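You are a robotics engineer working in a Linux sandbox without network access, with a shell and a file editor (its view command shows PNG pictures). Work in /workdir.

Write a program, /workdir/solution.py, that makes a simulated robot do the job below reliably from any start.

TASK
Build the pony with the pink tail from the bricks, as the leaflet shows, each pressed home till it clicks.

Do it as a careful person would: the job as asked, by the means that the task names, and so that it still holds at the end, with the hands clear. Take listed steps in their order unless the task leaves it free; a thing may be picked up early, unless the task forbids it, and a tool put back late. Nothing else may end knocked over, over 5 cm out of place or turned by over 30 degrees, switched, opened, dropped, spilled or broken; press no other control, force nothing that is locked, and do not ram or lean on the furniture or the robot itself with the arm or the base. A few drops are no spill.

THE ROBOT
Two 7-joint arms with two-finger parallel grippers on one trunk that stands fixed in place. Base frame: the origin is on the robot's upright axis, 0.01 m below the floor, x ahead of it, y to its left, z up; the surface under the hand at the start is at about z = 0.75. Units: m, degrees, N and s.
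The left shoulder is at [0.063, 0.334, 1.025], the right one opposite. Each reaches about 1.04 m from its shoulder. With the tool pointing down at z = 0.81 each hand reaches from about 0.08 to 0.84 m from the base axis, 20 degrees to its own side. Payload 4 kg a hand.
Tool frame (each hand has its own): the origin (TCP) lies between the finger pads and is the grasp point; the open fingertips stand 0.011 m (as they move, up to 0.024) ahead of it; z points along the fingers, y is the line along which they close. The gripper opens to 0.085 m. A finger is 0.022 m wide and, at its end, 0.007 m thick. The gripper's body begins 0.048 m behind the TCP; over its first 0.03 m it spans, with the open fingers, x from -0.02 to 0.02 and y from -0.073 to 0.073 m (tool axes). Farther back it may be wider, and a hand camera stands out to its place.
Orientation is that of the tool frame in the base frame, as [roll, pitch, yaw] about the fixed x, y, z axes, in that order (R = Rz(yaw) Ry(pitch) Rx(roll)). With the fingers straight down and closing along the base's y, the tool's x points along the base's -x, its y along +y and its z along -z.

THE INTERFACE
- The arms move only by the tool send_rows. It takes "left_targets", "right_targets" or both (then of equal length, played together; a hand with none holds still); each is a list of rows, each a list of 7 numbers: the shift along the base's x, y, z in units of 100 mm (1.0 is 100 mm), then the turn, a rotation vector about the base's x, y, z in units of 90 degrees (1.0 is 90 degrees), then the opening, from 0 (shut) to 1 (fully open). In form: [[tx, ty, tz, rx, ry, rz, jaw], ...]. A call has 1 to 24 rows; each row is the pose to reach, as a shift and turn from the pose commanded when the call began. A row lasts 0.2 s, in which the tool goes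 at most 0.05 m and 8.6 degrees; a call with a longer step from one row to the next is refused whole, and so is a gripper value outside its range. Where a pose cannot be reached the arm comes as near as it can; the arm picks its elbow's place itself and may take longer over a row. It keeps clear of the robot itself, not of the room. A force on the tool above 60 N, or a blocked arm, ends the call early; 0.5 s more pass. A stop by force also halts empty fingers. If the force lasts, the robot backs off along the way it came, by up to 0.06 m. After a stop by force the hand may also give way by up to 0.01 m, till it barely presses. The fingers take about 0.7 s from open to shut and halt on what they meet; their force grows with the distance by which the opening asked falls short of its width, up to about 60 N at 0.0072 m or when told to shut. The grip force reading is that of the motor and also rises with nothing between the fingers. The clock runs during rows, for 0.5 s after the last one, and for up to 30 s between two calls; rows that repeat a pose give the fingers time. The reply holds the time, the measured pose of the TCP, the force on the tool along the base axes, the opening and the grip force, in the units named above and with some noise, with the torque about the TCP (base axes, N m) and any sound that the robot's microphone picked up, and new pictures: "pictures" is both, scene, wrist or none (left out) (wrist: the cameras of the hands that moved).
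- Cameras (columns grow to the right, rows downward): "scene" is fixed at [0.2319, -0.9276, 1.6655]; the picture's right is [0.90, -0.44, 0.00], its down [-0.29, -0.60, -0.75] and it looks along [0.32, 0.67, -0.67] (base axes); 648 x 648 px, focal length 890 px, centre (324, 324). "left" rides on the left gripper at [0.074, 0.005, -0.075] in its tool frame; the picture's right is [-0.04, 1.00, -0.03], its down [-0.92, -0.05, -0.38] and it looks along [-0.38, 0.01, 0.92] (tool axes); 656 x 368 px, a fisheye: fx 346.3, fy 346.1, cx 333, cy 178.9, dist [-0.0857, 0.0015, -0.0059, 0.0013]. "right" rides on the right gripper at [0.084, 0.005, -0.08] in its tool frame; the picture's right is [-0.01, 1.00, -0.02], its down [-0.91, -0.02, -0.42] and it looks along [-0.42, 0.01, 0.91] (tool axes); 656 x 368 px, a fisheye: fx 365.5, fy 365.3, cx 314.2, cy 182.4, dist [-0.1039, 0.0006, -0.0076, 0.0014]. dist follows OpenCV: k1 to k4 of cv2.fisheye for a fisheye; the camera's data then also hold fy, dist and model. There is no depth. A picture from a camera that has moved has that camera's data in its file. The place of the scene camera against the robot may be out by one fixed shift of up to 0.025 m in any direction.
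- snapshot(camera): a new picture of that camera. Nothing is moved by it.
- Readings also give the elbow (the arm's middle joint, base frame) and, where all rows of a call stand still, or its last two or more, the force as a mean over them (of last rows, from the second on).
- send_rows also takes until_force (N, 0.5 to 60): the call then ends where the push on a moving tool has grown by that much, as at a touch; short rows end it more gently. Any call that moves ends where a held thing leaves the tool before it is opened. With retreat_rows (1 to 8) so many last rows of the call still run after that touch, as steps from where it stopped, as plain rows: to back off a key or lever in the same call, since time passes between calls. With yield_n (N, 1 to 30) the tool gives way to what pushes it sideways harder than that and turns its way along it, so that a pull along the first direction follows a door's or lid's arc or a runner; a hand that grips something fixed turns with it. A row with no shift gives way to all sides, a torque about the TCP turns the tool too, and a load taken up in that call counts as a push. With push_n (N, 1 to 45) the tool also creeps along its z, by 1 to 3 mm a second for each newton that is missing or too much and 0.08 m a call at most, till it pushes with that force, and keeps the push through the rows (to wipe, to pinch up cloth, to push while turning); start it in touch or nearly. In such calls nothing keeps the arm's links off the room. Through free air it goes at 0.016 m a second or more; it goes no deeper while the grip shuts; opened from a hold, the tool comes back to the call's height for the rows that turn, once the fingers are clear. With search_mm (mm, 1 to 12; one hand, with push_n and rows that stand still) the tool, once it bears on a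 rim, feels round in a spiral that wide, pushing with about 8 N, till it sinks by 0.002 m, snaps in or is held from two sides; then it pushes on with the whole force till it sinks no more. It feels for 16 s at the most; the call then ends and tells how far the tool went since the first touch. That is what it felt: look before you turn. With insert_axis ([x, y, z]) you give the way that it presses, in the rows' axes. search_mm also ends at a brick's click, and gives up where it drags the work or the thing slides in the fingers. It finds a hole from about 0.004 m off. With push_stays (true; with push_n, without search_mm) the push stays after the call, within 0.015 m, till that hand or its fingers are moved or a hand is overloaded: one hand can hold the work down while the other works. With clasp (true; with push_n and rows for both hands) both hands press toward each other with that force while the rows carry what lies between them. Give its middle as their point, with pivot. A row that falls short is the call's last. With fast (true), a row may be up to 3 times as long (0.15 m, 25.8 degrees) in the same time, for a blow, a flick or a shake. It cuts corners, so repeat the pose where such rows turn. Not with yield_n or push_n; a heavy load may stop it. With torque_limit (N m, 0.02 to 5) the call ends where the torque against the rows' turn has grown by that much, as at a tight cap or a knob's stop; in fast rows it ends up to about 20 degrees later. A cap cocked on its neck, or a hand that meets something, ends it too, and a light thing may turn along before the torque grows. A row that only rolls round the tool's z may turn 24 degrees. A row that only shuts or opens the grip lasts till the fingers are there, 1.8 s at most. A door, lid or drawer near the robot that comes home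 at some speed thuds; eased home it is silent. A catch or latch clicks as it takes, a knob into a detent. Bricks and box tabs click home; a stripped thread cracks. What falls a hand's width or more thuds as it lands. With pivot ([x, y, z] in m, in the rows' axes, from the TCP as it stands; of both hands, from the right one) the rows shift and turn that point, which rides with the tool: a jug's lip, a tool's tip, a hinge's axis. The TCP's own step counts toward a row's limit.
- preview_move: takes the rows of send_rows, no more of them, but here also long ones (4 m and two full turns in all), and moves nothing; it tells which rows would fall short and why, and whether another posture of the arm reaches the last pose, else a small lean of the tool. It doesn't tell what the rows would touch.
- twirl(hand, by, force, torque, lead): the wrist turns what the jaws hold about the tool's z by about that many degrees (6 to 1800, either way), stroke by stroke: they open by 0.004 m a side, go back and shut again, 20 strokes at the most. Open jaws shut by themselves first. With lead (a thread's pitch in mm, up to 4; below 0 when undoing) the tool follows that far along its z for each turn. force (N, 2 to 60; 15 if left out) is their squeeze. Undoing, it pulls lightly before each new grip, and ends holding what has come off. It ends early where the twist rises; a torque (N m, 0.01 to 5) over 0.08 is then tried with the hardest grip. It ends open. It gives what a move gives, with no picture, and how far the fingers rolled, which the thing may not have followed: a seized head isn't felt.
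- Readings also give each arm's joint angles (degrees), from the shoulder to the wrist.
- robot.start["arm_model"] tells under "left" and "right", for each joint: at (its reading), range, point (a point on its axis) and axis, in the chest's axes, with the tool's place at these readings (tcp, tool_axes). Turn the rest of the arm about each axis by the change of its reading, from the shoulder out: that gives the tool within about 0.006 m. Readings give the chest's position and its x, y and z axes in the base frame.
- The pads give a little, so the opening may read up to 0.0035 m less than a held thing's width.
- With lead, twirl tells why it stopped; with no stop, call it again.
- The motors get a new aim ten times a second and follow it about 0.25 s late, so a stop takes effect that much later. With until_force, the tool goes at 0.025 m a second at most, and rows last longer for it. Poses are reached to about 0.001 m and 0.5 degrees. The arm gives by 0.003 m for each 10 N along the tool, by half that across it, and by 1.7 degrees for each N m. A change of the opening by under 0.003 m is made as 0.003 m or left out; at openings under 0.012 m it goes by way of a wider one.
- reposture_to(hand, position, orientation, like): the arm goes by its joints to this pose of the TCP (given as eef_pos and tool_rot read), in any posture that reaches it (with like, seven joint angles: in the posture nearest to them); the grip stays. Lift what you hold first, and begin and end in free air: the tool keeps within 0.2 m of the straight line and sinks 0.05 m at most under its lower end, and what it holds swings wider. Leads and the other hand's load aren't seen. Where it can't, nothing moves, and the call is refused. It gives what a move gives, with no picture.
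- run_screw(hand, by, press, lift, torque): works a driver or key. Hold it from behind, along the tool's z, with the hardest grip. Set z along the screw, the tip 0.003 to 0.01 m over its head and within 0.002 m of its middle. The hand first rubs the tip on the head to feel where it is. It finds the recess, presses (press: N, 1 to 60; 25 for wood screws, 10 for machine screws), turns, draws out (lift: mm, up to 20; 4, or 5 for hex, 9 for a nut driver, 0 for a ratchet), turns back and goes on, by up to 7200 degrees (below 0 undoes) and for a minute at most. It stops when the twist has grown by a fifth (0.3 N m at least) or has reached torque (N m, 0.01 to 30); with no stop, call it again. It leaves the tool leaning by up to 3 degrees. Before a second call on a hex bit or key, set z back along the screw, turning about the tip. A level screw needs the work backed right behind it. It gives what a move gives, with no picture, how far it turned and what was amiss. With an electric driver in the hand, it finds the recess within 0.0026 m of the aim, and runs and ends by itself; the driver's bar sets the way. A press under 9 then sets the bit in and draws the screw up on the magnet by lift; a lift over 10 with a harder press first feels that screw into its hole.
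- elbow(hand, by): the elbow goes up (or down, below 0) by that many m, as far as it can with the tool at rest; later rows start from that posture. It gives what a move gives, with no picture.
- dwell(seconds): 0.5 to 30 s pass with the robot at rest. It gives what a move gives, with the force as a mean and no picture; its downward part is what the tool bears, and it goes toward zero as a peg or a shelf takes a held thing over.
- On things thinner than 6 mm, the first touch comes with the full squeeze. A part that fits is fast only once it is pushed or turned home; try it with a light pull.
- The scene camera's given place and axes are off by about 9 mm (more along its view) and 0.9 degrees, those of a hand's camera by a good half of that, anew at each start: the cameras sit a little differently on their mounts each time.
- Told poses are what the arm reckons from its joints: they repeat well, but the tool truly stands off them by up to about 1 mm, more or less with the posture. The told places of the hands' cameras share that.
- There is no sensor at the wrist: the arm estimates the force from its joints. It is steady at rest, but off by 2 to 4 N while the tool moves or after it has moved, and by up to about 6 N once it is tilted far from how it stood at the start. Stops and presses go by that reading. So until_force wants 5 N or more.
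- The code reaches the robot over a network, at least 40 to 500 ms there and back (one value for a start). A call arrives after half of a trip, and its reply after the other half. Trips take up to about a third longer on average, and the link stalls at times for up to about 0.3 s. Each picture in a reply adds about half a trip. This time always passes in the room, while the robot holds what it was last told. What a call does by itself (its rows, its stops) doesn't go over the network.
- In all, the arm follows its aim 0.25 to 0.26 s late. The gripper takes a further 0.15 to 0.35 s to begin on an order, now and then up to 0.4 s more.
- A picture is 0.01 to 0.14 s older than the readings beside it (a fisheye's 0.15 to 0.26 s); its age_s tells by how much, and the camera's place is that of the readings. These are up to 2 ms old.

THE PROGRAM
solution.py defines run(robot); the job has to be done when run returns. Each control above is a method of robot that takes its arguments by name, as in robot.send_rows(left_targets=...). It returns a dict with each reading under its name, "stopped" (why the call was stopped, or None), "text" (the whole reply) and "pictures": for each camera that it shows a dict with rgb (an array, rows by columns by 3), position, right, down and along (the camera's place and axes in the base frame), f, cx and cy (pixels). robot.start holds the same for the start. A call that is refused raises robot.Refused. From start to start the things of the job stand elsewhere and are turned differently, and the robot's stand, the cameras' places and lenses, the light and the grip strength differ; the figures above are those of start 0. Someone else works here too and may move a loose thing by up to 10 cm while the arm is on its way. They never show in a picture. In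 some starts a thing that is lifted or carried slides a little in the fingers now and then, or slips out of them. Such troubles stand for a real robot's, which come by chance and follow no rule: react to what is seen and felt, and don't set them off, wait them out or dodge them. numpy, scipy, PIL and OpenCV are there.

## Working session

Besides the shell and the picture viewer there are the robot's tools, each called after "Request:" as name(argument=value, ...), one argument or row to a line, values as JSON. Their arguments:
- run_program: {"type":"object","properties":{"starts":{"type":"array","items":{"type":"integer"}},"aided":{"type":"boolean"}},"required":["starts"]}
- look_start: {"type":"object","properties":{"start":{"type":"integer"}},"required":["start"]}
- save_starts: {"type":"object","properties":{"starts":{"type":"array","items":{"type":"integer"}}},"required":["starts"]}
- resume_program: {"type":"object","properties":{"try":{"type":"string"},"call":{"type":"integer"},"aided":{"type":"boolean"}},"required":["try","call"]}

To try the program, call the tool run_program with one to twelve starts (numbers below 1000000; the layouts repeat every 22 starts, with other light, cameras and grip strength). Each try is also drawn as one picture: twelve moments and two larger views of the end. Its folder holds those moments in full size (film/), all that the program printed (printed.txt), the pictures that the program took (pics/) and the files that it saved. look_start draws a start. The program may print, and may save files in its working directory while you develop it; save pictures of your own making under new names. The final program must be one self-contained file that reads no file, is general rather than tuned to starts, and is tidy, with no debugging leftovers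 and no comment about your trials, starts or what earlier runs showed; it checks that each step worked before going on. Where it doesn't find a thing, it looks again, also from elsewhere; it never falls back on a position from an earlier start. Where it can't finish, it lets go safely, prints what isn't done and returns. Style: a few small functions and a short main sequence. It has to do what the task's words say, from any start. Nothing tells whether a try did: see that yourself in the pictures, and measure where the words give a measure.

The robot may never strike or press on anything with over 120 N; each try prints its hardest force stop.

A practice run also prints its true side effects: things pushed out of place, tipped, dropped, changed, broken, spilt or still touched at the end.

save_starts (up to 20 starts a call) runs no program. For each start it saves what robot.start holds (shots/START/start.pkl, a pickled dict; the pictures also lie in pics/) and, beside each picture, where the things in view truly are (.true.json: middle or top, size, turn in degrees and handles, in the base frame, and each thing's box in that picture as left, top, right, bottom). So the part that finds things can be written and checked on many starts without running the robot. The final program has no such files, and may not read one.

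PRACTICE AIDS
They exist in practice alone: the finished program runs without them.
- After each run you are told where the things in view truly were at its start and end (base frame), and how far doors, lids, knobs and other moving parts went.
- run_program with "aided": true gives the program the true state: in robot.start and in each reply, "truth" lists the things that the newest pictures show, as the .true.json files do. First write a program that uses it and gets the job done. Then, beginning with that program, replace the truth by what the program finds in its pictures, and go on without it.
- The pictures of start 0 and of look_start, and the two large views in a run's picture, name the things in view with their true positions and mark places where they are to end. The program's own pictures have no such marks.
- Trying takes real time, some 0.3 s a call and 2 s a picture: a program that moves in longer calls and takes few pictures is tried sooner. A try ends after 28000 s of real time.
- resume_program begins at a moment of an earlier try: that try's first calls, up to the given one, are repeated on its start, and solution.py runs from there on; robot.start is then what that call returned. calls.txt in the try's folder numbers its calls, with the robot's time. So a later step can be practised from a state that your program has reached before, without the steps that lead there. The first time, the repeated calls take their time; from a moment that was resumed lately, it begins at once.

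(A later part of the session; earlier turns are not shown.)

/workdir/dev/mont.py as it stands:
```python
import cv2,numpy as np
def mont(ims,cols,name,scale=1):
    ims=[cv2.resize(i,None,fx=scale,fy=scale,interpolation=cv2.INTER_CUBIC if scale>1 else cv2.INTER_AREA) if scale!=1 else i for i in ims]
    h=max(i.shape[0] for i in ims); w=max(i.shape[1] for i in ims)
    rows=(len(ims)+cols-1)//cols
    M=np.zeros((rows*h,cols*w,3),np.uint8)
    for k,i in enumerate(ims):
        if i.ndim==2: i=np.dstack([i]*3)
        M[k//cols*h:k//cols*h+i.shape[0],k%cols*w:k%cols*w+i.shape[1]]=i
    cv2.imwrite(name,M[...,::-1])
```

View /workdir/runs/031_start122/film.png

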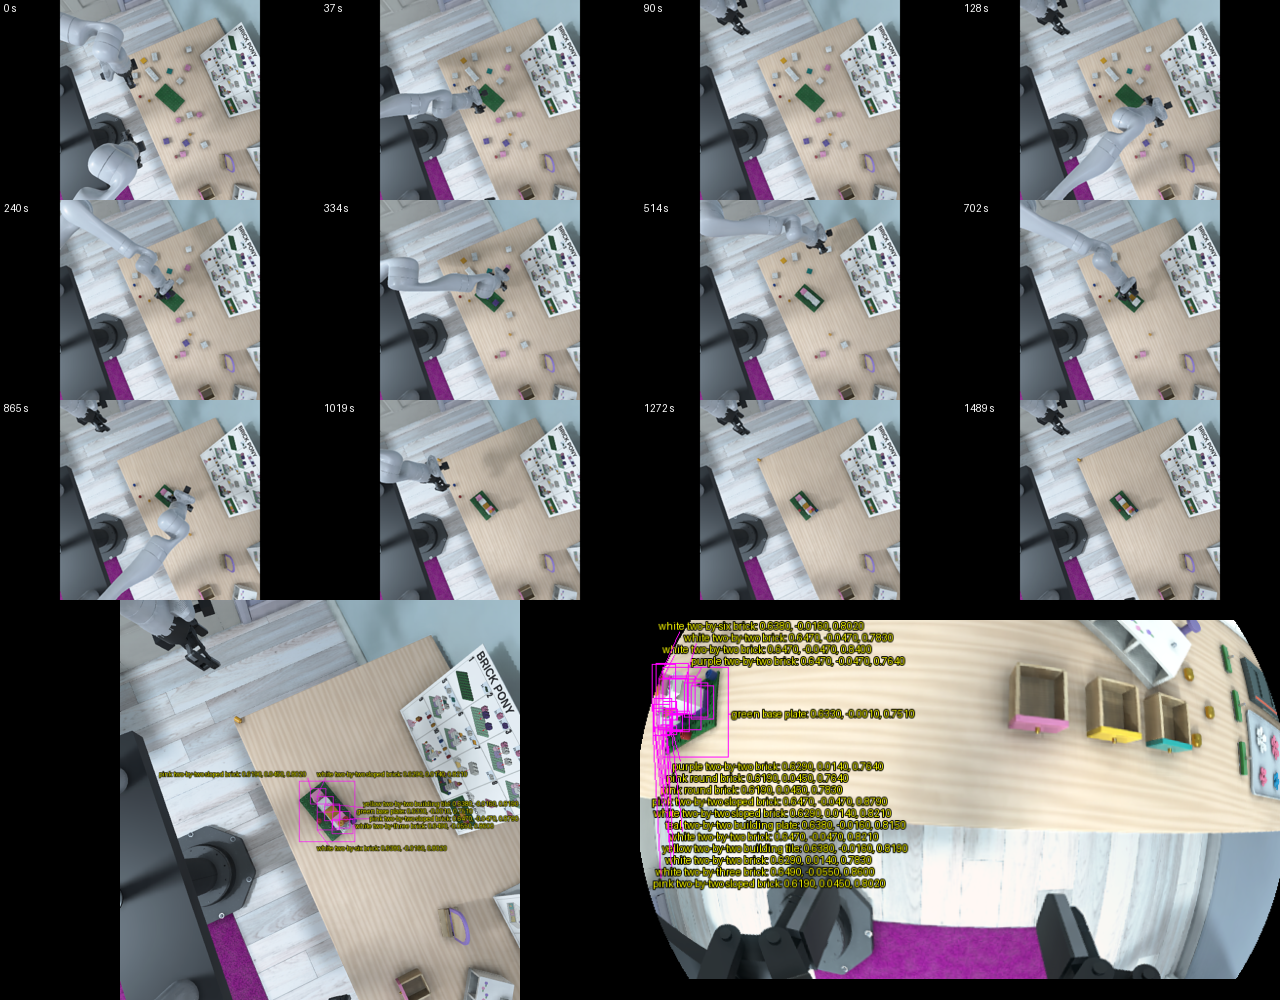

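```bash
cd /workdir; sed -n 620,660p runs/031_start122/log.txt | cut -c1-230; cat dev/pp.py
```

```text
   #436 t964.3 send l {} p[559.6, -96.5, 817.4] F[1.1, -0.4, 1.4] w0.0 j[90, 74, 54, 77, 12, 40, -99] ez1.14  
   #437 t967.5 send l {} p[583.9, 6.2, 985.0] F[1.0, 0.9, 1.1] w0.0 j[43, 32, 7, 80, 14, 50, -45] ez1.38  
   #438 t970.4 send l {} p[584.1, 6.3, 985.2] F[0.9, 1.0, 0.8] w0.0853 j[43, 32, 7, 80, 14, 50, -45] ez1.38  
   #439 t971.5 send l {'pictures': 'wrist'} p[584.2, 6.3, 985.2] F[0.8, 0.9, 0.8] w0.0853 j[43, 32, 7, 80, 14, 50, -45] ez1.38  
  base [634.5, -0.8, 745.6] -72.99 change [0.3, -0.2, 0.1] sup 0.52 seen 0.55
PLAN 17 yellow 1x1 round brick | left  az-15 tilt26 reach0.436 cost1.1 at[562.0, 56.0, 746.0] up1.00 -> left down az0 tilt26 reach0.411 cost0.4 at[604.0, 240.0, 746.0] up1.00 REGRASP 7 s
   #440 t981.8 send l {} p[528.4, 65.3, 846.7] F[1.2, 0.7, 1.8] w0.0296 j[39, 32, 7, 112, 21, 12, -39] ez1.38  
   #441 t983.0 send l {'pictures': 'wrist'} p[527.9, 64.7, 847.0] F[1.5, 0.6, 1.6] w0.0296 j[39, 32, 7, 112, 21, 12, -39] ez1.38  
   #442 t984.1 send l {} p[536.7, 60.0, 820.2] F[0.8, 0.5, 0.8] w0.0296 j[46, 37, 15, 110, 19, 11, -47] ez1.36  
   #443 t986.7 send l {'until_force': 12} p[553.6, 55.7, 778.8] F[0.6, 0.6, 1.6] w0.0296 j[46, 44, 15, 108, 18, 7, -47] ez1.33  
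   #444 t988.6 send l {} p[553.5, 55.7, 778.9] F[0.6, 0.5, 1.8] w0.0157 j[46, 44, 15, 108, 18, 7, -47] ez1.33  
   #445 t990.6 send l {} p[536.6, 60.1, 820.2] F[2.1, -0.8, -0.7] w0.0157 j[47, 37, 15, 110, 18, 11, -46] ez1.36  
   #446 t992.9 send l {} p[569.1, 240.2, 847.5] F[0.5, 0.2, 0.4] w0.0 j[18, 30, 6, 116, 20, 9, -32] ez1.39  STOP stopped in row 8 (left hand): the held thing left the tool; the commanded pose is now the measured one
TROUBLE the yellow 1x1 round brick slipped out of the fingers
   #447 t994.7 send l {} p[560.0, 240.4, 895.2] F[1.3, 0.3, -0.4] w0.0 j[15, 24, 2, 115, 18, 17, -30] ez1.41  
   #448 t997.3 send l {} p[499.7, 450.0, 1000.2] F[-0.1, -1.1, 1.0] w0.0 j[-34, 10, -16, 109, -7, 40, 24] ez1.44  
   #449 t998.4 repo l {} p[499.9, 449.9, 999.8] F[-0.4, -1.0, 0.6] w0.0 j[-36, 11, -19, 109, -6, 40, 22] ez1.44  
   #450 t1002.4 send l {} p[573.9, -1.2, 985.7] F[1.1, 0.7, 1.7] w0.0 j[31, 32, -16, 80, 31, 54, -58] ez1.38  
   #451 t1004.9 send l {} p[574.0, -1.0, 985.1] F[1.1, 0.7, 1.5] w0.0853 j[30, 32, -16, 80, 31, 54, -58] ez1.38  
   #452 t1006.1 send l {'pictures': 'wrist'} p[574.0, -1.0, 985.1] F[1.2, 0.8, 1.5] w0.0853 j[30, 32, -16, 80, 31, 54, -58] ez1.38  
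  base [634.4, -0.8, 745.6] -73.05 change [0.2, -0.3, 0.1] sup 0.55 seen 0.55
   #453 t1009.4 send l {} p[492.2, 300.7, 956.3] F[0.9, 0.1, 0.4] w0.0853 j[-12, 10, -20, 120, 14, 27, -17] ez1.44  
   #454 t1010.6 send l {'pictures': 'wrist'} p[492.4, 300.4, 956.1] F[0.8, 0.2, 0.4] w0.0853 j[-12, 10, -20, 120, 14, 27, -18] ez1.44  
   #455 t1012.5 send l {} p[582.1, 300.3, 955.1] F[0.4, -0.4, 1.3] w0.0853 j[-9, 21, -18, 105, 16, 32, -18] ez1.42  
   #456 t1013.6 send l {'pictures': 'wrist'} p[582.2, 300.2, 955.1] F[0.4, -0.6, 1.1] w0.0853 j[-9, 21, -18, 105, 16, 32, -18] ez1.42  
   #457 t1015.7 send l {} p[582.2, 180.2, 955.5] F[0.3, 1.0, 0.6] w0.0853 j[10, 24, -14, 100, 25, 37, -40] ez1.41  
   #458 t1016.9 send l {'pictures': 'wrist'} p[582.2, 180.5, 955.7] F[0.4, 0.9, 0.6] w0.0853 j[10, 24, -14, 100, 25, 36, -39] ez1.41  
   #459 t1018.8 send l {} p[492.4, 180.2, 955.7] F[1.8, -0.2, 1.0] w0.0853 j[15, 14, -13, 115, 26, 33, -47] ez1.43  
   #460 t1019.9 send l {'pictures': 'wrist'} p[492.4, 180.1, 955.8] F[1.8, -0.2, 1.0] w0.0853 j[14, 14, -14, 115, 26, 33, -47] ez1.43  
FIND effort 1 4 views 0 s 0 of 1 []
   #461 t1022.3 send l {} p[519.8, 300.2, 955.7] F[-0.5, -1.6, 1.7] w0.0853 j[-8, 13, -16, 116, 13, 28, -16] ez1.44  
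   #462 t1023.5 send l {'pictures': 'wrist'} p[519.7, 300.1, 955.7] F[-0.5, -1.4, 1.7] w0.0853 j[-8, 13, -16, 116, 13, 28, -16] ez1.44  
   #463 t1025.6 send l {} p[640.3, 299.8, 955.8] F[0.3, 0.0, 1.3] w0.0853 j[-7, 28, -16, 94, 16, 36, -16] ez1.40  
   #464 t1026.8 send l {'pictures': 'wrist'} p[639.8, 300.0, 955.9] F[0.1, -0.1, 1.1] w0.0853 j[-7, 28, -16, 94, 16, 36, -16] ez1.40  
   #465 t1028.7 send l {} p[759.9, 299.5, 955.5] F[-0.5, 0.3, 0.9] w0.0853 j[-4, 38, -13, 78, 18, 33, -16] ez1.36  
   #466 t1029.8 send l {'pictures': 'wrist'} p[760.2, 300.2, 955.4] F[-0.2, 0.3, 1.5] w0.0853 j[-4, 38, -13, 79, 18, 33, -16] ez1.36  
   #467 t1032.5 send l {} p[760.3, 99.3, 955.5] F[0.4, 0.3, 1.3] w0.0853 j[22, 44, -3, 67, 22, 41, -36] ez1.33  
   #468 t1033.6 send l {'pictures': 'wrist'} p[760.3, 99.5, 955.7] F[0.4, 0.3, 1.5] w0.0853 j[22, 44, -3, 67, 22, 41, -36] ez1.33  
   #469 t1035.5 send l {} p[639.8, 100.0, 956.3] F[1.1, 0.9, 1.2] w0.0853 j[23, 33, -6, 84, 20, 44, -40] ez1.38  
   #470 t1036.7 send l {'pictures': 'wrist'} p[639.9, 99.9, 955.8] F[0.8, 0.3, 1.3] w0.0853 j[23, 33, -6, 84, 20, 44, -40] ez1.38  
   #471 t1038.8 send l {} p[519.6, 100.7, 955.1] F[1.1, -1.2, 0.4] w0.0853 j[32, 21, -3, 104, 24, 37, -52] ez1.42  
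# pp.py RUN n0 n1 : montage of pictures taken in calls n0..n1, with fits
from common import *
M=load(sys.argv[1]); a,b=int(sys.argv[2]),int(sys.argv[3]); k=int(sys.argv[4]) if len(sys.argv)>4 else 1
ims=[]
for p in M:
    if a<=p['n']<=b:
        v=View(p,p.get('mount',np.eye(4)))
        if k==1: im=p['rgb'].copy(); org=np.array([0,0])
        else:
            c=v.project(apply(p['tcp'],0.03*UP)).astype(int); w,h=328//k*2//2,184//k*2//2+20
            org=np.clip(c-[w,h],0,[656-2*w,368-2*h]); im=cv2.resize(p['rgb'][org[1]:org[1]+2*h,org[0]:org[0]+2*w],None,fx=k,fy=k,interpolation=cv2.INTER_CUBIC)
        if len(sys.argv)<=5:
            for name,pl,vp in p.get('fits',[]): draw(im,v,SH[name],pl,(255,0,255) if name!='base plate' else (255,255,0),k,org)
        cv2.putText(im,f"#{p['n']} {p['hand'][0]}",(5,20),0,0.6,(255,0,0),2); ims.append(im)
print(len(ims)); mont(ims,3 if len(ims)>4 else 2,'/workdir/m.png')
```

```bash
cd /workdir && cat dev/pecks.py; grep -n "^PLAN" runs/031_start129/log.txt | sed -n '20,40p' | cut -c1-250; sed -n 355,382p runs/031_start128/log.txt | cut -c1-200
```

```text
# pecks.py RUNGLOB STEP : height over the seat and force during the presses of a step
import sys,re,glob
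for f in sorted(glob.glob(f'/workdir/runs/{sys.argv[1]}/log.txt')):
    on=False; o=''; seat=None
    for l in open(f):
        if l.startswith('PLAN'):
            on=l.split()[1]==sys.argv[2] and 'final' in l; seat=None
            if on: o+=' '.join(l.split('->')[1].split()[:3])+' '
        elif on and l.startswith('  seat'): seat=[float(x) for x in l.split()[1:]]; o+='|'
        elif on and l.startswith('  held'):
            c=eval(re.search(r'change (\[.*?\])',l)[1])
            if max(map(abs,c))>1: o+=f'slide{c}'
        elif on and l.startswith(('FINGER','TROUBLE')): o+=l[:7]; seat=None
        elif on and l.strip()=='pressed': seat=None
        elif on and seat and l.startswith('   #') and '{}' in l:
            p=eval(re.search(r' p(\[.*?\])',l)[1]); F=eval(re.search(r' F(\[.*?\])',l)[1])
            o+=f" {p[2]-seat[2]:.1f}/{F[2]:.0f}{'*' if 'click' in l else ''}"
    if o: print(f.split('/')[-2],o)
573:PLAN 13 white 2x3 brick | right  az92 tilt18 reach0.538 cost1.0 at[594.0, -201.0, 748.0] up1.00 -> right  az4 tilt18 reach0.640 cost1.0 at[729.0, -71.0, 850.0] up1.00 final 0 s
601:PLAN 14 pink slope | left  az-57 tilt18 reach0.576 cost0.4 at[687.0, 173.0, 748.0] up1.00 -> left down az30 tilt18 reach0.479 cost0.7 at[572.0, 163.0, 748.0] up1.00 REGRASP 2 s
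614:PLAN 14 pink slope | right  az30 tilt34 reach0.538 cost0.9 at[572.0, 163.0, 748.0] up1.00 -> right  az95 tilt34 reach0.699 cost5.3 at[729.0, -63.0, 869.0] up1.00 final 0 s
642:PLAN 15 yellow 1x1 round brick | right  az30 tilt26 reach0.495 cost0.4 at[605.0, -3.0, 748.0] up1.00 -> right  az19 tilt26 reach0.608 cost1.1 at[737.0, -70.0, 889.0] up1.00 final 0 s
900:PLAN 15 yellow 1x1 round brick | right  az45 tilt26 reach0.497 cost0.4 at[600.0, 2.0, 748.0] up1.00 -> right  az23 tilt26 reach0.621 cost1.1 at[751.0, -68.0, 889.0] up1.00 final 0 s
1156:PLAN 15 yellow 1x1 round brick | right  az45 tilt26 reach0.497 cost0.4 at[600.0, 2.0, 748.0] up1.00 -> right  az26 tilt26 reach0.636 cost1.1 at[766.0, -64.0, 889.0] up1.00 final 0 s
1413:PLAN 15 yellow 1x1 round brick | right  az45 tilt26 reach0.497 cost0.4 at[600.0, 2.0, 748.0] up1.00 -> right  az30 tilt26 reach0.651 cost1.2 at[780.0, -61.0, 889.0] up1.00 final 0 s
1675:PLAN 15 yellow 1x1 round brick | right  az45 tilt26 reach0.497 cost0.4 at[600.0, 2.0, 748.0] up1.00 -> right  az19 tilt26 reach0.663 cost1.5 at[794.0, -57.0, 889.0] up1.00 final 0 s
1918:PLAN 16 yellow 1x1 round brick | right  az15 tilt26 reach0.625 cost0.5 at[544.0, 223.0, 748.0] up1.00 -> right  az23 tilt26 reach0.660 cost2.2 at[791.0, -59.0, 889.0] up1.00 final 0 s
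1967:PLAN 17 red 1x1 round brick | left  az-46 tilt18 reach0.612 cost0.3 at[617.0, -108.0, 748.0] up1.00 -> left down az-30 tilt18 reach0.533 cost0.3 at[600.0, 2.0, 748.0] up1.00 REGRASP 15 s
1979:PLAN 17 red 1x1 round brick | left  az-46 tilt18 reach0.612 cost0.3 at[617.0, -108.0, 748.0] up1.00 -> left down az-30 tilt18 reach0.533 cost0.3 at[600.0, 2.0, 748.0] up1.00 REGRASP 16 s
1993:PLAN 17 red 1x1 round brick | left  az-46 tilt18 reach0.612 cost0.3 at[617.0, -108.0, 748.0] up1.00 -> left down az-30 tilt18 reach0.533 cost0.3 at[600.0, 2.0, 748.0] up1.00 REGRASP 17 s
2005:PLAN 17 red 1x1 round brick | right  az44 tilt58 reach0.370 cost3.3 at[617.0, -108.0, 748.0] up1.00 -> right  az83 tilt58 reach0.675 cost9.0 at[769.0, -94.0, 754.0] up1.00 final 21 s
2032:PLAN 18 blue 1x1 round brick | left  az-30 tilt26 reach0.454 cost0.4 at[636.0, 205.0, 748.0] up1.00 -> left  az8 tilt26 reach0.620 cost2.1 at[681.0, -40.0, 754.0] up1.00 final 0 s
2059:PLAN 19 red 1x1 round brick | left  az-15 tilt18 reach0.436 cost0.3 at[587.0, 233.0, 748.0] up1.00 -> left  az-38 tilt18 reach0.580 cost1.1 at[670.0, 40.0, 754.0] up1.00 final 0 s
  held [-6.2, 0.1, 32.0] change [-0.3, 0.0, -0.2] [ 0.   0.1 -0.1] like 0.69
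  base [687.4, -112.7, 737.8] -76.18 change [0.5, 0.2, 0.1] sup 0.67 seen 0.36
  seat 684.4 -101.0 834.1
   #258 t545.4 send r {} p[684.5, -100.7, 837.7] F[0.5, 0.9, 3.1] w0.0314 j[-5, 70, -58, 48, 37, 76, 72] ez1.17  
  press
   #259 t546.4 send r {} p[684.6, -100.7, 837.7] F[-0.2, 0.8, 7.1] w0.0314 j[-5, 70, -58, 48, 37, 76, 72] ez1.17  
   #260 t547.3 send r {} p[684.5, -100.8, 837.7] F[2.6, 2.0, 11.8] w0.0314 j[-5, 70, -58, 48, 37, 76, 72] ez1.17  
   #261 t548.3 send r {} p[684.4, -100.8, 837.6] F[3.1, 2.2, 16.5] w0.0314 j[-5, 70, -58, 48, 37, 76, 73] ez1.17  
   #262 t549.7 send r {} p[684.0, -100.8, 837.7] F[1.5, 1.4, -1.5] w0.0314 j[-5, 71, -60, 48, 38, 77, 72] ez1.17  
  pressed
   #263 t550.5 send r {} p[684.4, -100.3, 845.1] F[0.5, 2.8, -1.8] w0.0314 j[-5, 70, -60, 47, 38, 78, 72] ez1.17  
   #264 t551.4 send r {'pictures': 'wrist'} p[684.6, -100.8, 844.3] F[0.9, 2.9, -1.8] w0.0314 j[-5, 70, -60, 47, 38, 78, 72] ez1.17  
   #265 t552.5 send r {} p[684.4, -100.8, 837.9] F[0.7, 3.7, -1.4] w0.0314 j[-5, 71, -60, 47, 38, 77, 72] ez1.17  
  press
   #266 t553.4 send r {} p[683.4, -101.9, 833.9] F[0.8, 3.5, -0.7] w0.0314 j[-5, 71, -59, 48, 38, 76, 72] ez1.17  
   #267 t554.4 send r {} p[683.4, -101.6, 833.8] F[2.0, 2.7, 5.3] w0.0314 j[-5, 71, -59, 48, 38, 76, 72] ez1.17 HEARD click, pop 
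   #268 t555.4 send r {} p[683.3, -101.6, 833.7] F[1.5, 3.2, 9.9] w0.0314 j[-5, 71, -59, 48, 38, 76, 72] ez1.17 HEARD click 
   #269 t556.6 send r {} p[683.4, -101.6, 833.7] F[1.4, 3.5, 0.9] w0.0314 j[-5, 71, -59, 48, 38, 76, 72] ez1.17  
  pressed
   #270 t558.1 send r {} p[683.4, -101.5, 833.7] F[1.4, 3.6, 0.7] w0.04 j[-5, 71, -59, 48, 38, 76, 72] ez1.17  
   #271 t560.5 send r {} p[688.3, -120.7, 905.6] F[-0.2, 1.3, -1.1] w0.04 j[-5, 66, -60, 42, 35, 84, 75] ez1.20  
PLAN 9 teal plate | left  az7 tilt18 reach0.663 cost1.0 at[803.0, 188.0, 738.0] up1.00 -> left  az-76 tilt18 reach0.714 cost5.7 at[691.0, -128.0, 802.0] up1.00 final 0 s
   #272 t564.5 send r {} p[500.1, -450.0, 1000.1] F[1.3, 2.0, -0.1] w0.04 j[-63, 16, -53, 108, 12, 41, 6] ez1.43  
   #273 t566.8 repo r {} p[500.0, -449.8, 1000.2] F[1.7, 1.8, 0.3] w0.04 j[-38, 11, -20, 109, -5, 40, 22] ez1.44  
   #274 t570.3 send l {} p[780.7, 185.5, 835.4] F[1.1, 0.9, 1.2] w0.0451 j[12, 58, -4, 55, 12, 51, -27] ez1.25  
   #275 t571.3 send l {'pictures': 'wrist'} p[780.6, 185.5, 835.6] F[1.0, 1.0, 0.9] w0.0451 j[12, 58, -4, 55, 12, 51, -27] ez1.25  
   #276 t572.4 send l {} p[790.3, 186.9, 809.7] F[1.5, 0.0, 2.8] w0.0451 j[12, 61, -4, 54, 12, 49, -27] ez1.23  
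   #277 t574.8 send l {'until_force': 12} p[801.5, 188.3, 763.6] F[0.6, 0.8, 0.7] w0.0451 j[12, 66, -3, 51, 12, 47, -27] ez1.20  
```

```bash
cd /workdir && python dev/pecks.py 031_start129 15 | cut -c1-2600; python dev/pecks.py 031_start129 16; python dev/pecks.py 031_start126 15; grep MOUNT runs/031_start129/log.txt; sed -n 642,700p runs/031_start129/log.txt | cut -c1-150 | sed 's/ j\[.*ez....//' ; sed -n 860,880p runs/031_start129/log.txt | sed 's/ j\[.*ez....//' | cut -c1-150
```

```text
031_start129 right az19 tilt26 | 68.8/-2| 4.1/3 3.9/7 3.9/10 3.9/14 3.9/18 3.9/0| 4.1/3 4.0/6 4.1/9 4.1/-1| 4.6/3 4.6/8 4.6/1| 4.8/4 4.8/8 4.8/-1| 4.9/4 4.9/8 5.0/0| 5.3/6 5.3/10 5.3/1| 5.3/6 5.3/10 5.3/2| 5.8/4 5.9/8 5.9/-1| 6.3/4 6.3/8 6.3/-1| 6.1/4 6.1/7 6.1/-1| 6.2/4 6.2/8 6.2/-0| 6.2/5 6.2/9 6.2/1| 6.3/5 6.3/9 6.4/1| 6.5/6 6.5/10 6.6/0| 6.7/6 6.7/10 6.5/-0| 6.3/4 6.5/10 5.7/1| 6.7/6 6.7/9 6.7/-0| 6.7/4 6.5/9 6.5/13 6.5/16 6.8/-0TROUBLEright az23 tilt26 | 69.0/-1| 4.9/5 4.9/8 5.0/0| 4.8/3 4.8/8 4.8/-0| 4.9/3 4.9/7 5.0/10 5.0/-1| 5.1/3 5.1/7 5.1/11 5.2/-2| 5.3/3 5.3/7 5.3/10 5.3/-1| 5.6/3 5.6/7 5.6/-1| 5.5/4 5.5/8 5.6/-0| 5.7/5 5.6/8 5.7/-1| 5.8/4 5.8/9 5.9/1| 5.7/6 5.9/10 5.9/1| 5.9/4 6.0/8 5.9/-1| 6.0/6 6.0/9 6.1/1| 5.9/7 5.9/10 6.0/2| 6.1/2 6.1/7 6.1/-1| 6.5/5 6.5/8 6.4/-0| 6.2/5 6.2/7 6.3/-1| 6.3/4 6.3/8 6.4/-1| 6.5/5 6.5/9 6.5/-0TROUBLEright az26 tilt26 | 68.7/-2| 3.8/1 3.8/5 3.8/9 3.8/-1| 4.2/4 4.2/7 4.3/-1| 4.4/1 4.4/4 4.4/8 4.4/-2| 4.7/4 4.7/8 4.7/1| 5.1/3 5.1/7 5.1/-0| 5.0/3 5.0/6 5.0/10 5.1/-1| 5.8/4 5.8/8 5.8/-0| 5.5/3 5.5/8 5.6/0| 5.9/3 5.8/7 5.9/-1| 6.1/4 6.1/9 5.9/-0| 6.0/5 5.9/8 6.0/-0| 6.0/5 6.0/8 6.2/-0| 6.1/5 6.2/9 6.2/0| 6.3/3 6.3/6 6.5/11 6.5/-0| 6.9/3 6.9/7 6.9/-1| 6.7/5 6.8/8 6.8/0| 6.9/6 6.9/8 7.0/-0| 7.1/4 7.0/8 7.0/-1TROUBLEright az30 tilt26 | 68.3/0| 4.1/2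 4.1/6 4.1/10 4.1/0| 4.2/0 4.2/4 4.2/7 4.2/10 4.3/-3| 4.6/3 4.5/7 4.6/10 4.6/-0| 4.6/2 4.6/7 4.6/10 4.7/0| 5.0/2 5.0/6 5.0/11 5.0/-2| 4.4/2 4.5/6 4.5/10 3.9/-2| 4.9/3 4.9/8 4.9/0| 5.0/5 5.0/8 5.1/1| 5.1/4 5.1/8 5.1/2| 5.4/4 5.4/7 5.4/0| 5.6/3 5.6/7 5.6/11 5.8/2| 5.7/4 5.7/7 5.7/11 6.0/1| 6.4/7 6.4/3| 6.3/6 6.3/9 6.3/1| 7.0/3 7.0/7 7.0/-0| 6.4/4 6.4/7 6.4/10 6.5/-0| 6.9/5 6.9/8 7.0/-0| 7.2/6 7.2/9 7.2/1TROUBLEright az19 tilt26 | 68.8/-3| 4.3/2 4.3/5 4.2/8 4.2/-1| 4.2/2 4.2/4 4.2/8 4.3/-1| 4.4/3 4.3/6 4.3/8 4.4/-0| 4.6/4 4.6/8 4.6/1| 4.9/3 5.0/6 4.9/10 5.0/1| 5.1/4 5.0/6 5.1/10 5.1/-1| 5.5/3 5.5/8 5.5/-1| 5.5/3 5.5/6 5.5/10 5.6/-1| 5.6/2 5.5/6 5.5/9 5.5/-3| 5.7/4 5.7/7 5.7/10 5.8/-1| 5.8/2 5.8/6 5.8/9 5.8/-1| 5.8/5 5.9/7 5.9/-0| 6.0/4 5.9/9 6.0/1| 6.0/4 5.9/7 6.0/0| 6.3/3 6.3/6 6.4/11 6.4/-1| 6.0/3 6.1/6 6.0/10 6.1/-0| 6.3/4 6.4/9 6.4/1| 6.6/3 6.6/6 6.5/10* 6.5/-1
031_start129 right az23 tilt26 | 45.6/-2| 5.3/2 5.3/8 5.3/0| 5.2/4 5.1/7 5.2/0| 3.5/2 1.0/2* 1.0/-0
031_start126 right az-4 tilt18 TROUBLEright az-4 tilt18 | 71.9/-1| 3.9/3 3.9/8 3.9/-0| 3.8/5 3.8/9 3.9/-1| 3.8/5 3.8/9 3.8/0| 3.8/2 3.8/8 3.9/-0| 3.6/5 3.6/10 3.7/1| 3.8/4 3.8/9 3.8/-0| 3.8/5 3.9/10 3.9/2| 3.8/6 3.8/9 3.9/2| 3.7/4 3.7/7 3.8/1| 3.7/3 3.9/8 3.9/1| 3.7/2 3.7/8 3.6/1| 3.7/4 3.7/8 3.7/0| 3.6/5 3.6/10 3.6/1| 3.7/4 3.7/9 3.7/1| 2.6/3 1.3/5 -0.5/8* -0.8/1
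MOUNT [4.1, -3.0, -2.5] [755.8, -12.1, 747.7] -80.7 0.8
MOUNT [5.6, -1.6, -0.9] [755.8, -11.2, 748.0] -80.4 0.5
PLAN 15 yellow 1x1 round brick | right  az30 tilt26 reach0.495 cost0.4 at[605.0, -3.0, 748.0] up1.00 -> right  az19 tilt26 reach0.608 cost1.1 at[737.0
   #463 t993.0 send r {} p[574.9, -20.3, 849.1] F[-2.2, 1.0, 0.2] w0.0291  
   #464 t994.1 send r {'pictures': 'wrist'} p[574.9, -20.0, 849.3] F[-2.5, 1.2, 0.1] w0.0291  
   #465 t995.1 send r {} p[585.2, -13.8, 822.0] F[-1.6, -1.6, -1.3] w0.0291  
   #466 t997.5 send r {'until_force': 12} p[598.8, -5.7, 780.6] F[-1.6, -0.4, -0.7] w0.0291  
   #467 t999.3 send r {} p[598.9, -5.7, 780.7] F[-1.4, -0.3, -0.7] w0.0156  
   #468 t1001.2 send r {} p[584.7, -14.9, 821.5] F[-0.6, -0.3, -3.8] w0.0156  
   #469 t1003.4 send r {} p[703.7, -81.9, 990.0] F[-2.4, 1.6, -1.1] w0.0156  
   #470 t1004.5 send r {'pictures': 'wrist'} p[703.6, -81.7, 989.9] F[-2.3, 1.6, -1.3] w0.0156  
  held [-8.1, 0.7, 32.9] change [0.6, 0.7, 0.4] [-0. -0.  0.] like 0.71
  base [724.0, -14.8, 747.9] -85.74 change [-0.9, -0.2, 0.1] sup 0.58 seen 0.49
  seat 729.2 -71.8 921.7
   #471 t1005.7 send r {} p[702.0, -81.6, 990.5] F[-1.2, -0.1, -1.5] w0.0156  
   #472 t1009.1 send r {'until_force': 10} p[728.7, -71.7, 929.6] F[-2.8, 1.0, -0.7] w0.0156  
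   #473 t1010.1 send r {'pictures': 'wrist'} p[728.9, -71.7, 929.7] F[-3.0, 1.0, -0.9] w0.0156  
  held [-8.3, 0.9, 32.8] change [-0.1, 0.2, -0.1] [-0. -0.  0.] like 0.70
  base [724.1, -15.3, 747.9] -85.73 change [0.2, -0.5, 0.1] sup 0.67 seen 0.40
  seat 729.4 -72.1 921.7
   #474 t1012.1 send r {} p[729.3, -71.5, 925.8] F[-2.6, 1.0, 3.2] w0.0156  
  press
   #475 t1013.1 send r {} p[730.4, -71.7, 925.6] F[-2.2, 1.3, 6.9] w0.0156  
   #476 t1014.2 send r {} p[730.4, -71.6, 925.6] F[-0.9, 2.1, 9.7] w0.0156  
   #477 t1015.2 send r {} p[730.7, -71.4, 925.6] F[0.0, 1.2, 13.6] w0.0156  
   #478 t1016.2 send r {} p[730.6, -71.5, 925.6] F[-1.2, 0.7, 18.2] w0.0156  
   #479 t1017.9 send r {} p[730.6, -71.8, 925.6] F[-1.0, 0.6, 0.4] w0.0156  
  pressed
   #480 t1018.9 send r {} p[730.3, -71.4, 932.8] F[-2.2, 0.6, 0.0] w0.0156  
   #481 t1019.9 send r {'pictures': 'wrist'} p[730.3, -71.9, 932.3] F[-2.0, 0.5, 0.0] w0.0156  
   #482 t1021.0 send r {'until_force': 10} p[729.6, -71.5, 929.7] F[-1.7, 0.5, -0.3] w0.0156  
   #483 t1022.0 send r {'pictures': 'wrist'} p[729.8, -71.4, 930.2] F[-1.6, 0.6, -0.3] w0.0156  
  held [-8.5, 1.0, 32.5] change [-0.2, 0.1, -0.3] [-0.  -0.1  0. ] like 0.70
  base [724.4, -15.1, 748.0] -85.62 change [0.2, 0.2, 0.1] sup 0.66 seen 0.41
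  seat 730.0 -71.7 921.5
   #484 t1024.0 send r {} p[729.7, -71.5, 925.6] F[-0.9, 1.5, 2.9] w0.0156  
  press
   #485 t1025.0 send r {} p[729.8, -71.1, 925.5] F[-1.7, 1.3, 6.3] w0.0156  
   #486 t1026.1 send r {} p[729.9, -71.2, 925.6] F[-1.9, 0.7, 9.2] w0.0156  
   #487 t1027.3 send r {} p[730.0, -71.1, 925.6] F[-2.1, 1.7, -1.3] w0.0156  
  pressed
   #488 t1028.1 send r {} p[730.0, -71.4, 932.6] F[0.0, -1.5, -1.6] w0.0156  
   #489 t1029.2 send r {'pictures': 'wrist'} p[730.1, -71.3, 932.2] F[-0.2, -1.5, -1.6] w0.0156  
   #490 t1030.3 send r {'until_force': 10} p[730.0, -71.3, 929.9] F[-0.2, -2.4, -0.7] w0.0156  
   #491 t1031.3 send r {'pictures': 'wrist'} p[730.0, -71.3, 929.9] F[-0.1, -2.4, -0.7] w0.0156  
  held [-8.2, 1.2, 32.3] change [0.3, 0.2, -0.2] [-0.  -0.1 -0. ] like 0.67
  base [724.7, -14.9, 747.9] -85.48 change [0.3, 0.2, 0.1] sup 0.70 seen 0.40
  seat 730.2 -71.3 921.2
   #492 t1033.3 send r {} p[731.2, -71.2, 925.8] F[-2.0, -1.0, 3.2] w0.0156  
  press
   #493 t1034.4 send r {} p[731.7, -71.0, 925.8] F[-2.0, -0.5, 7.9] w0.0156  
   #494 t1035.4 send r {} p[731.7, -71.1, 925.8] F[-1.7, -0.6, 1.1] w0.0156  
  pressed
   #495 t1036.2 send r {} p[731.6, -71.1, 932.7] F[-0.8, -0.8, -1.4] w0.0156  
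   #496 t1037.3 send r {'pictures': 'wrist'} p[731.6, -71.1, 932.6] F[-1.0, -0.6, -1.1] w0.0156  
   #497 t1038.3 send r {'until_force': 10} p[730.3, -71.3, 929.2] F[-1.8, 0.3, -0.1] w0.0156  
   #498 t1039.4 send r {'pictures': 'wrist'} p[730.4, -71.2, 929.7] F[-1.7, 0.2, -0.3] w0.0156  
  held [-7.7, 1.3, 32.2] change [0.5, 0.2, -0.1] [-0. -0.  0.] like 0.68
  base [725.2, -15.2, 747.9] -85.33 change [0.5, -0.3, 0.1] sup 0.70 seen 0.40
  seat 730.5 -71.6 920.9
   #499 t1041.3 send r {} p[731.5, -69.9, 925.7] F[-1.9, 0.5, 4.2] w0.0156  
  pressed
   #593 t1153.7 send r {} p[744.0, -67.2, 932.7] F[-3.6, -0.2, -2.0] w0.0156  
   #594 t1154.8 send r {'pictures': 'wrist'} p[743.9, -67.2, 932.7] F[-3.8, -0.2, -1.7] w0.0156  
   #595 t1156.0 send r {'until_force': 10} p[741.7, -67.1, 927.5] F[-0.8, -0.6, -1.4] w0.0156  
   #596 t1157.0 send r {'pictures': 'wrist'} p[741.8, -67.0, 927.8] F[-0.7, -0.6, -1.4] w0.0156  
  held [-6.6, 1.4, 30.6] change [-0.1, 0.2, -0.1] [-0. -0. -0.] like 0.63
  base [734.7, -13.1, 747.9] -82.52 change [1.1, 0.1, 0.1] sup 0.73 seen 0.39
  seat 742.4 -68.7 919.0
   #597 t1159.3 send r {} p[742.9, -69.2, 925.7] F[-0.9, -1.4, 4.2] w0.0156  
  press
   #598 t1160.3 send r {} p[743.5, -69.0, 925.5] F[-1.6, -1.6, 8.6] w0.0156  
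   #599 t1161.4 send r {} p[743.7, -69.0, 925.5] F[-1.4, -1.7, 12.8] w0.0156 HEARD pop, pop 
   #600 t1162.4 send r {} p[744.0, -68.9, 925.5] F[-2.0, -2.1, 16.4] w0.0156  
   #601 t1164.1 send r {} p[744.6, -68.7, 925.8] F[0.2, -0.1, -0.1] w0.0156  
  pressed
   #602 t1164.9 send r {} p[745.5, -68.6, 932.4] F[-0.6, 0.3, -1.3] w0.0156  
   #603 t1165.9 send r {'pictures': 'wrist'} p[745.4, -68.7, 932.0] F[-0.7, 0.2, -1.2] w0.0156  
TROUBLE the yellow 1x1 round brick doesn't go onto its studs
   #604 t1167.8 send r {} p[736.5, -71.4, 979.6] F[-0.7, -0.3, -0.1] w0.0156  
   #605 t1169.5 send r {} p[675.2, -12.6, 987.2] F[-0.4, 1.5, -0.7] w0.0156  
   #606 t1170.5 send r {'pictures': 'wrist'} p[675.6, -12.3, 987.7] F[0.0, 0.9, -0.2] w0.0156  
```

```bash
cd /workdir/dev && cat common.py && python pp.py 031_start122 452 464
```

```text
import sys,pickle,time; sys.path.insert(0,'/workdir/dev')
from sol import *
from mont import mont
CAL=pickle.load(open('/workdir/data/cal.pkl','rb'))
STARTS=(0,2,5,7,8,10,12,13,15,18,19,33)
def kind(t):
    n=t['name']; c=n.split()[0]
    sh=BASE if 'base' in n else ROUND if 'round' in n else BEAM if 'six' in n else HEAD if 'three' in n else SLOPE if 'slope' in n else FLAT if 'plate' in n else TILE if 'tile' in n else SQUARE
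    return c,sh
def tpose(t): return pose([*t['centre'][:2],t['foot_top_z'][0]],t['yaw']+180*('slope' in t['name']))
def draw(im,v,sh,pl,col=(255,0,0),k=1,org=(0,0)):
    pts=visible_edges(sh,pl,v.eye)
    for q in (v.project(pts[0][~pts[4]])-org+0.5)*k-0.5:
        x,y=int(round(q[0])),int(round(q[1]))
        if 0<=x<im.shape[1] and 0<=y<im.shape[0]: im[y:y+1+(k>2),x:x+1+(k>2)]=col
def crop(v,sh,pl,r=60,k=3,extra=(),plain=False):
    c=v.project(apply(pl,sh.half[2]*UP)).astype(int); im=cv2.copyMakeBorder(v.rgb,300,300,300,300,0)
    c=np.clip(c,-100,[756,468])
    im=cv2.resize(im[c[1]-r+300:c[1]+r+300,c[0]-r+300:c[0]+r+300],None,fx=k,fy=k,interpolation=cv2.INTER_CUBIC)
    if not plain: draw(im,v,sh,pl,(255,0,0),k,c-r)
    for s,p,col in extra: draw(im,v,s,p,col,k,c-r)
    return im
import glob,json,os
def load(run):
    """pics of a spied run, with rgb"""
    d=glob.glob(f'/workdir/runs/{run}')[0]; M=pickle.load(open(d+'/meta.pkl','rb'))
    fs=sorted((f for f in glob.glob(d+'/pics/*.png') if not os.path.basename(f).startswith('000')),key=lambda f:int(os.path.basename(f).split('_')[0]))
    fs=fs[len(fs)-len(M):]
    for p,f in zip(M,fs): p['rgb']=cv2.imread(f)[...,::-1].copy()
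    return M
SH={s.name:s for s in (BASE,SQUARE,HEAD,BEAM,ROUND,SLOPE,FLAT,TILE,PEG)}
def mounts(M):
    out={}
    for p in M:
        if p.get('mount') is not None: out[p['hand']]=p['mount']
    return out
7
```

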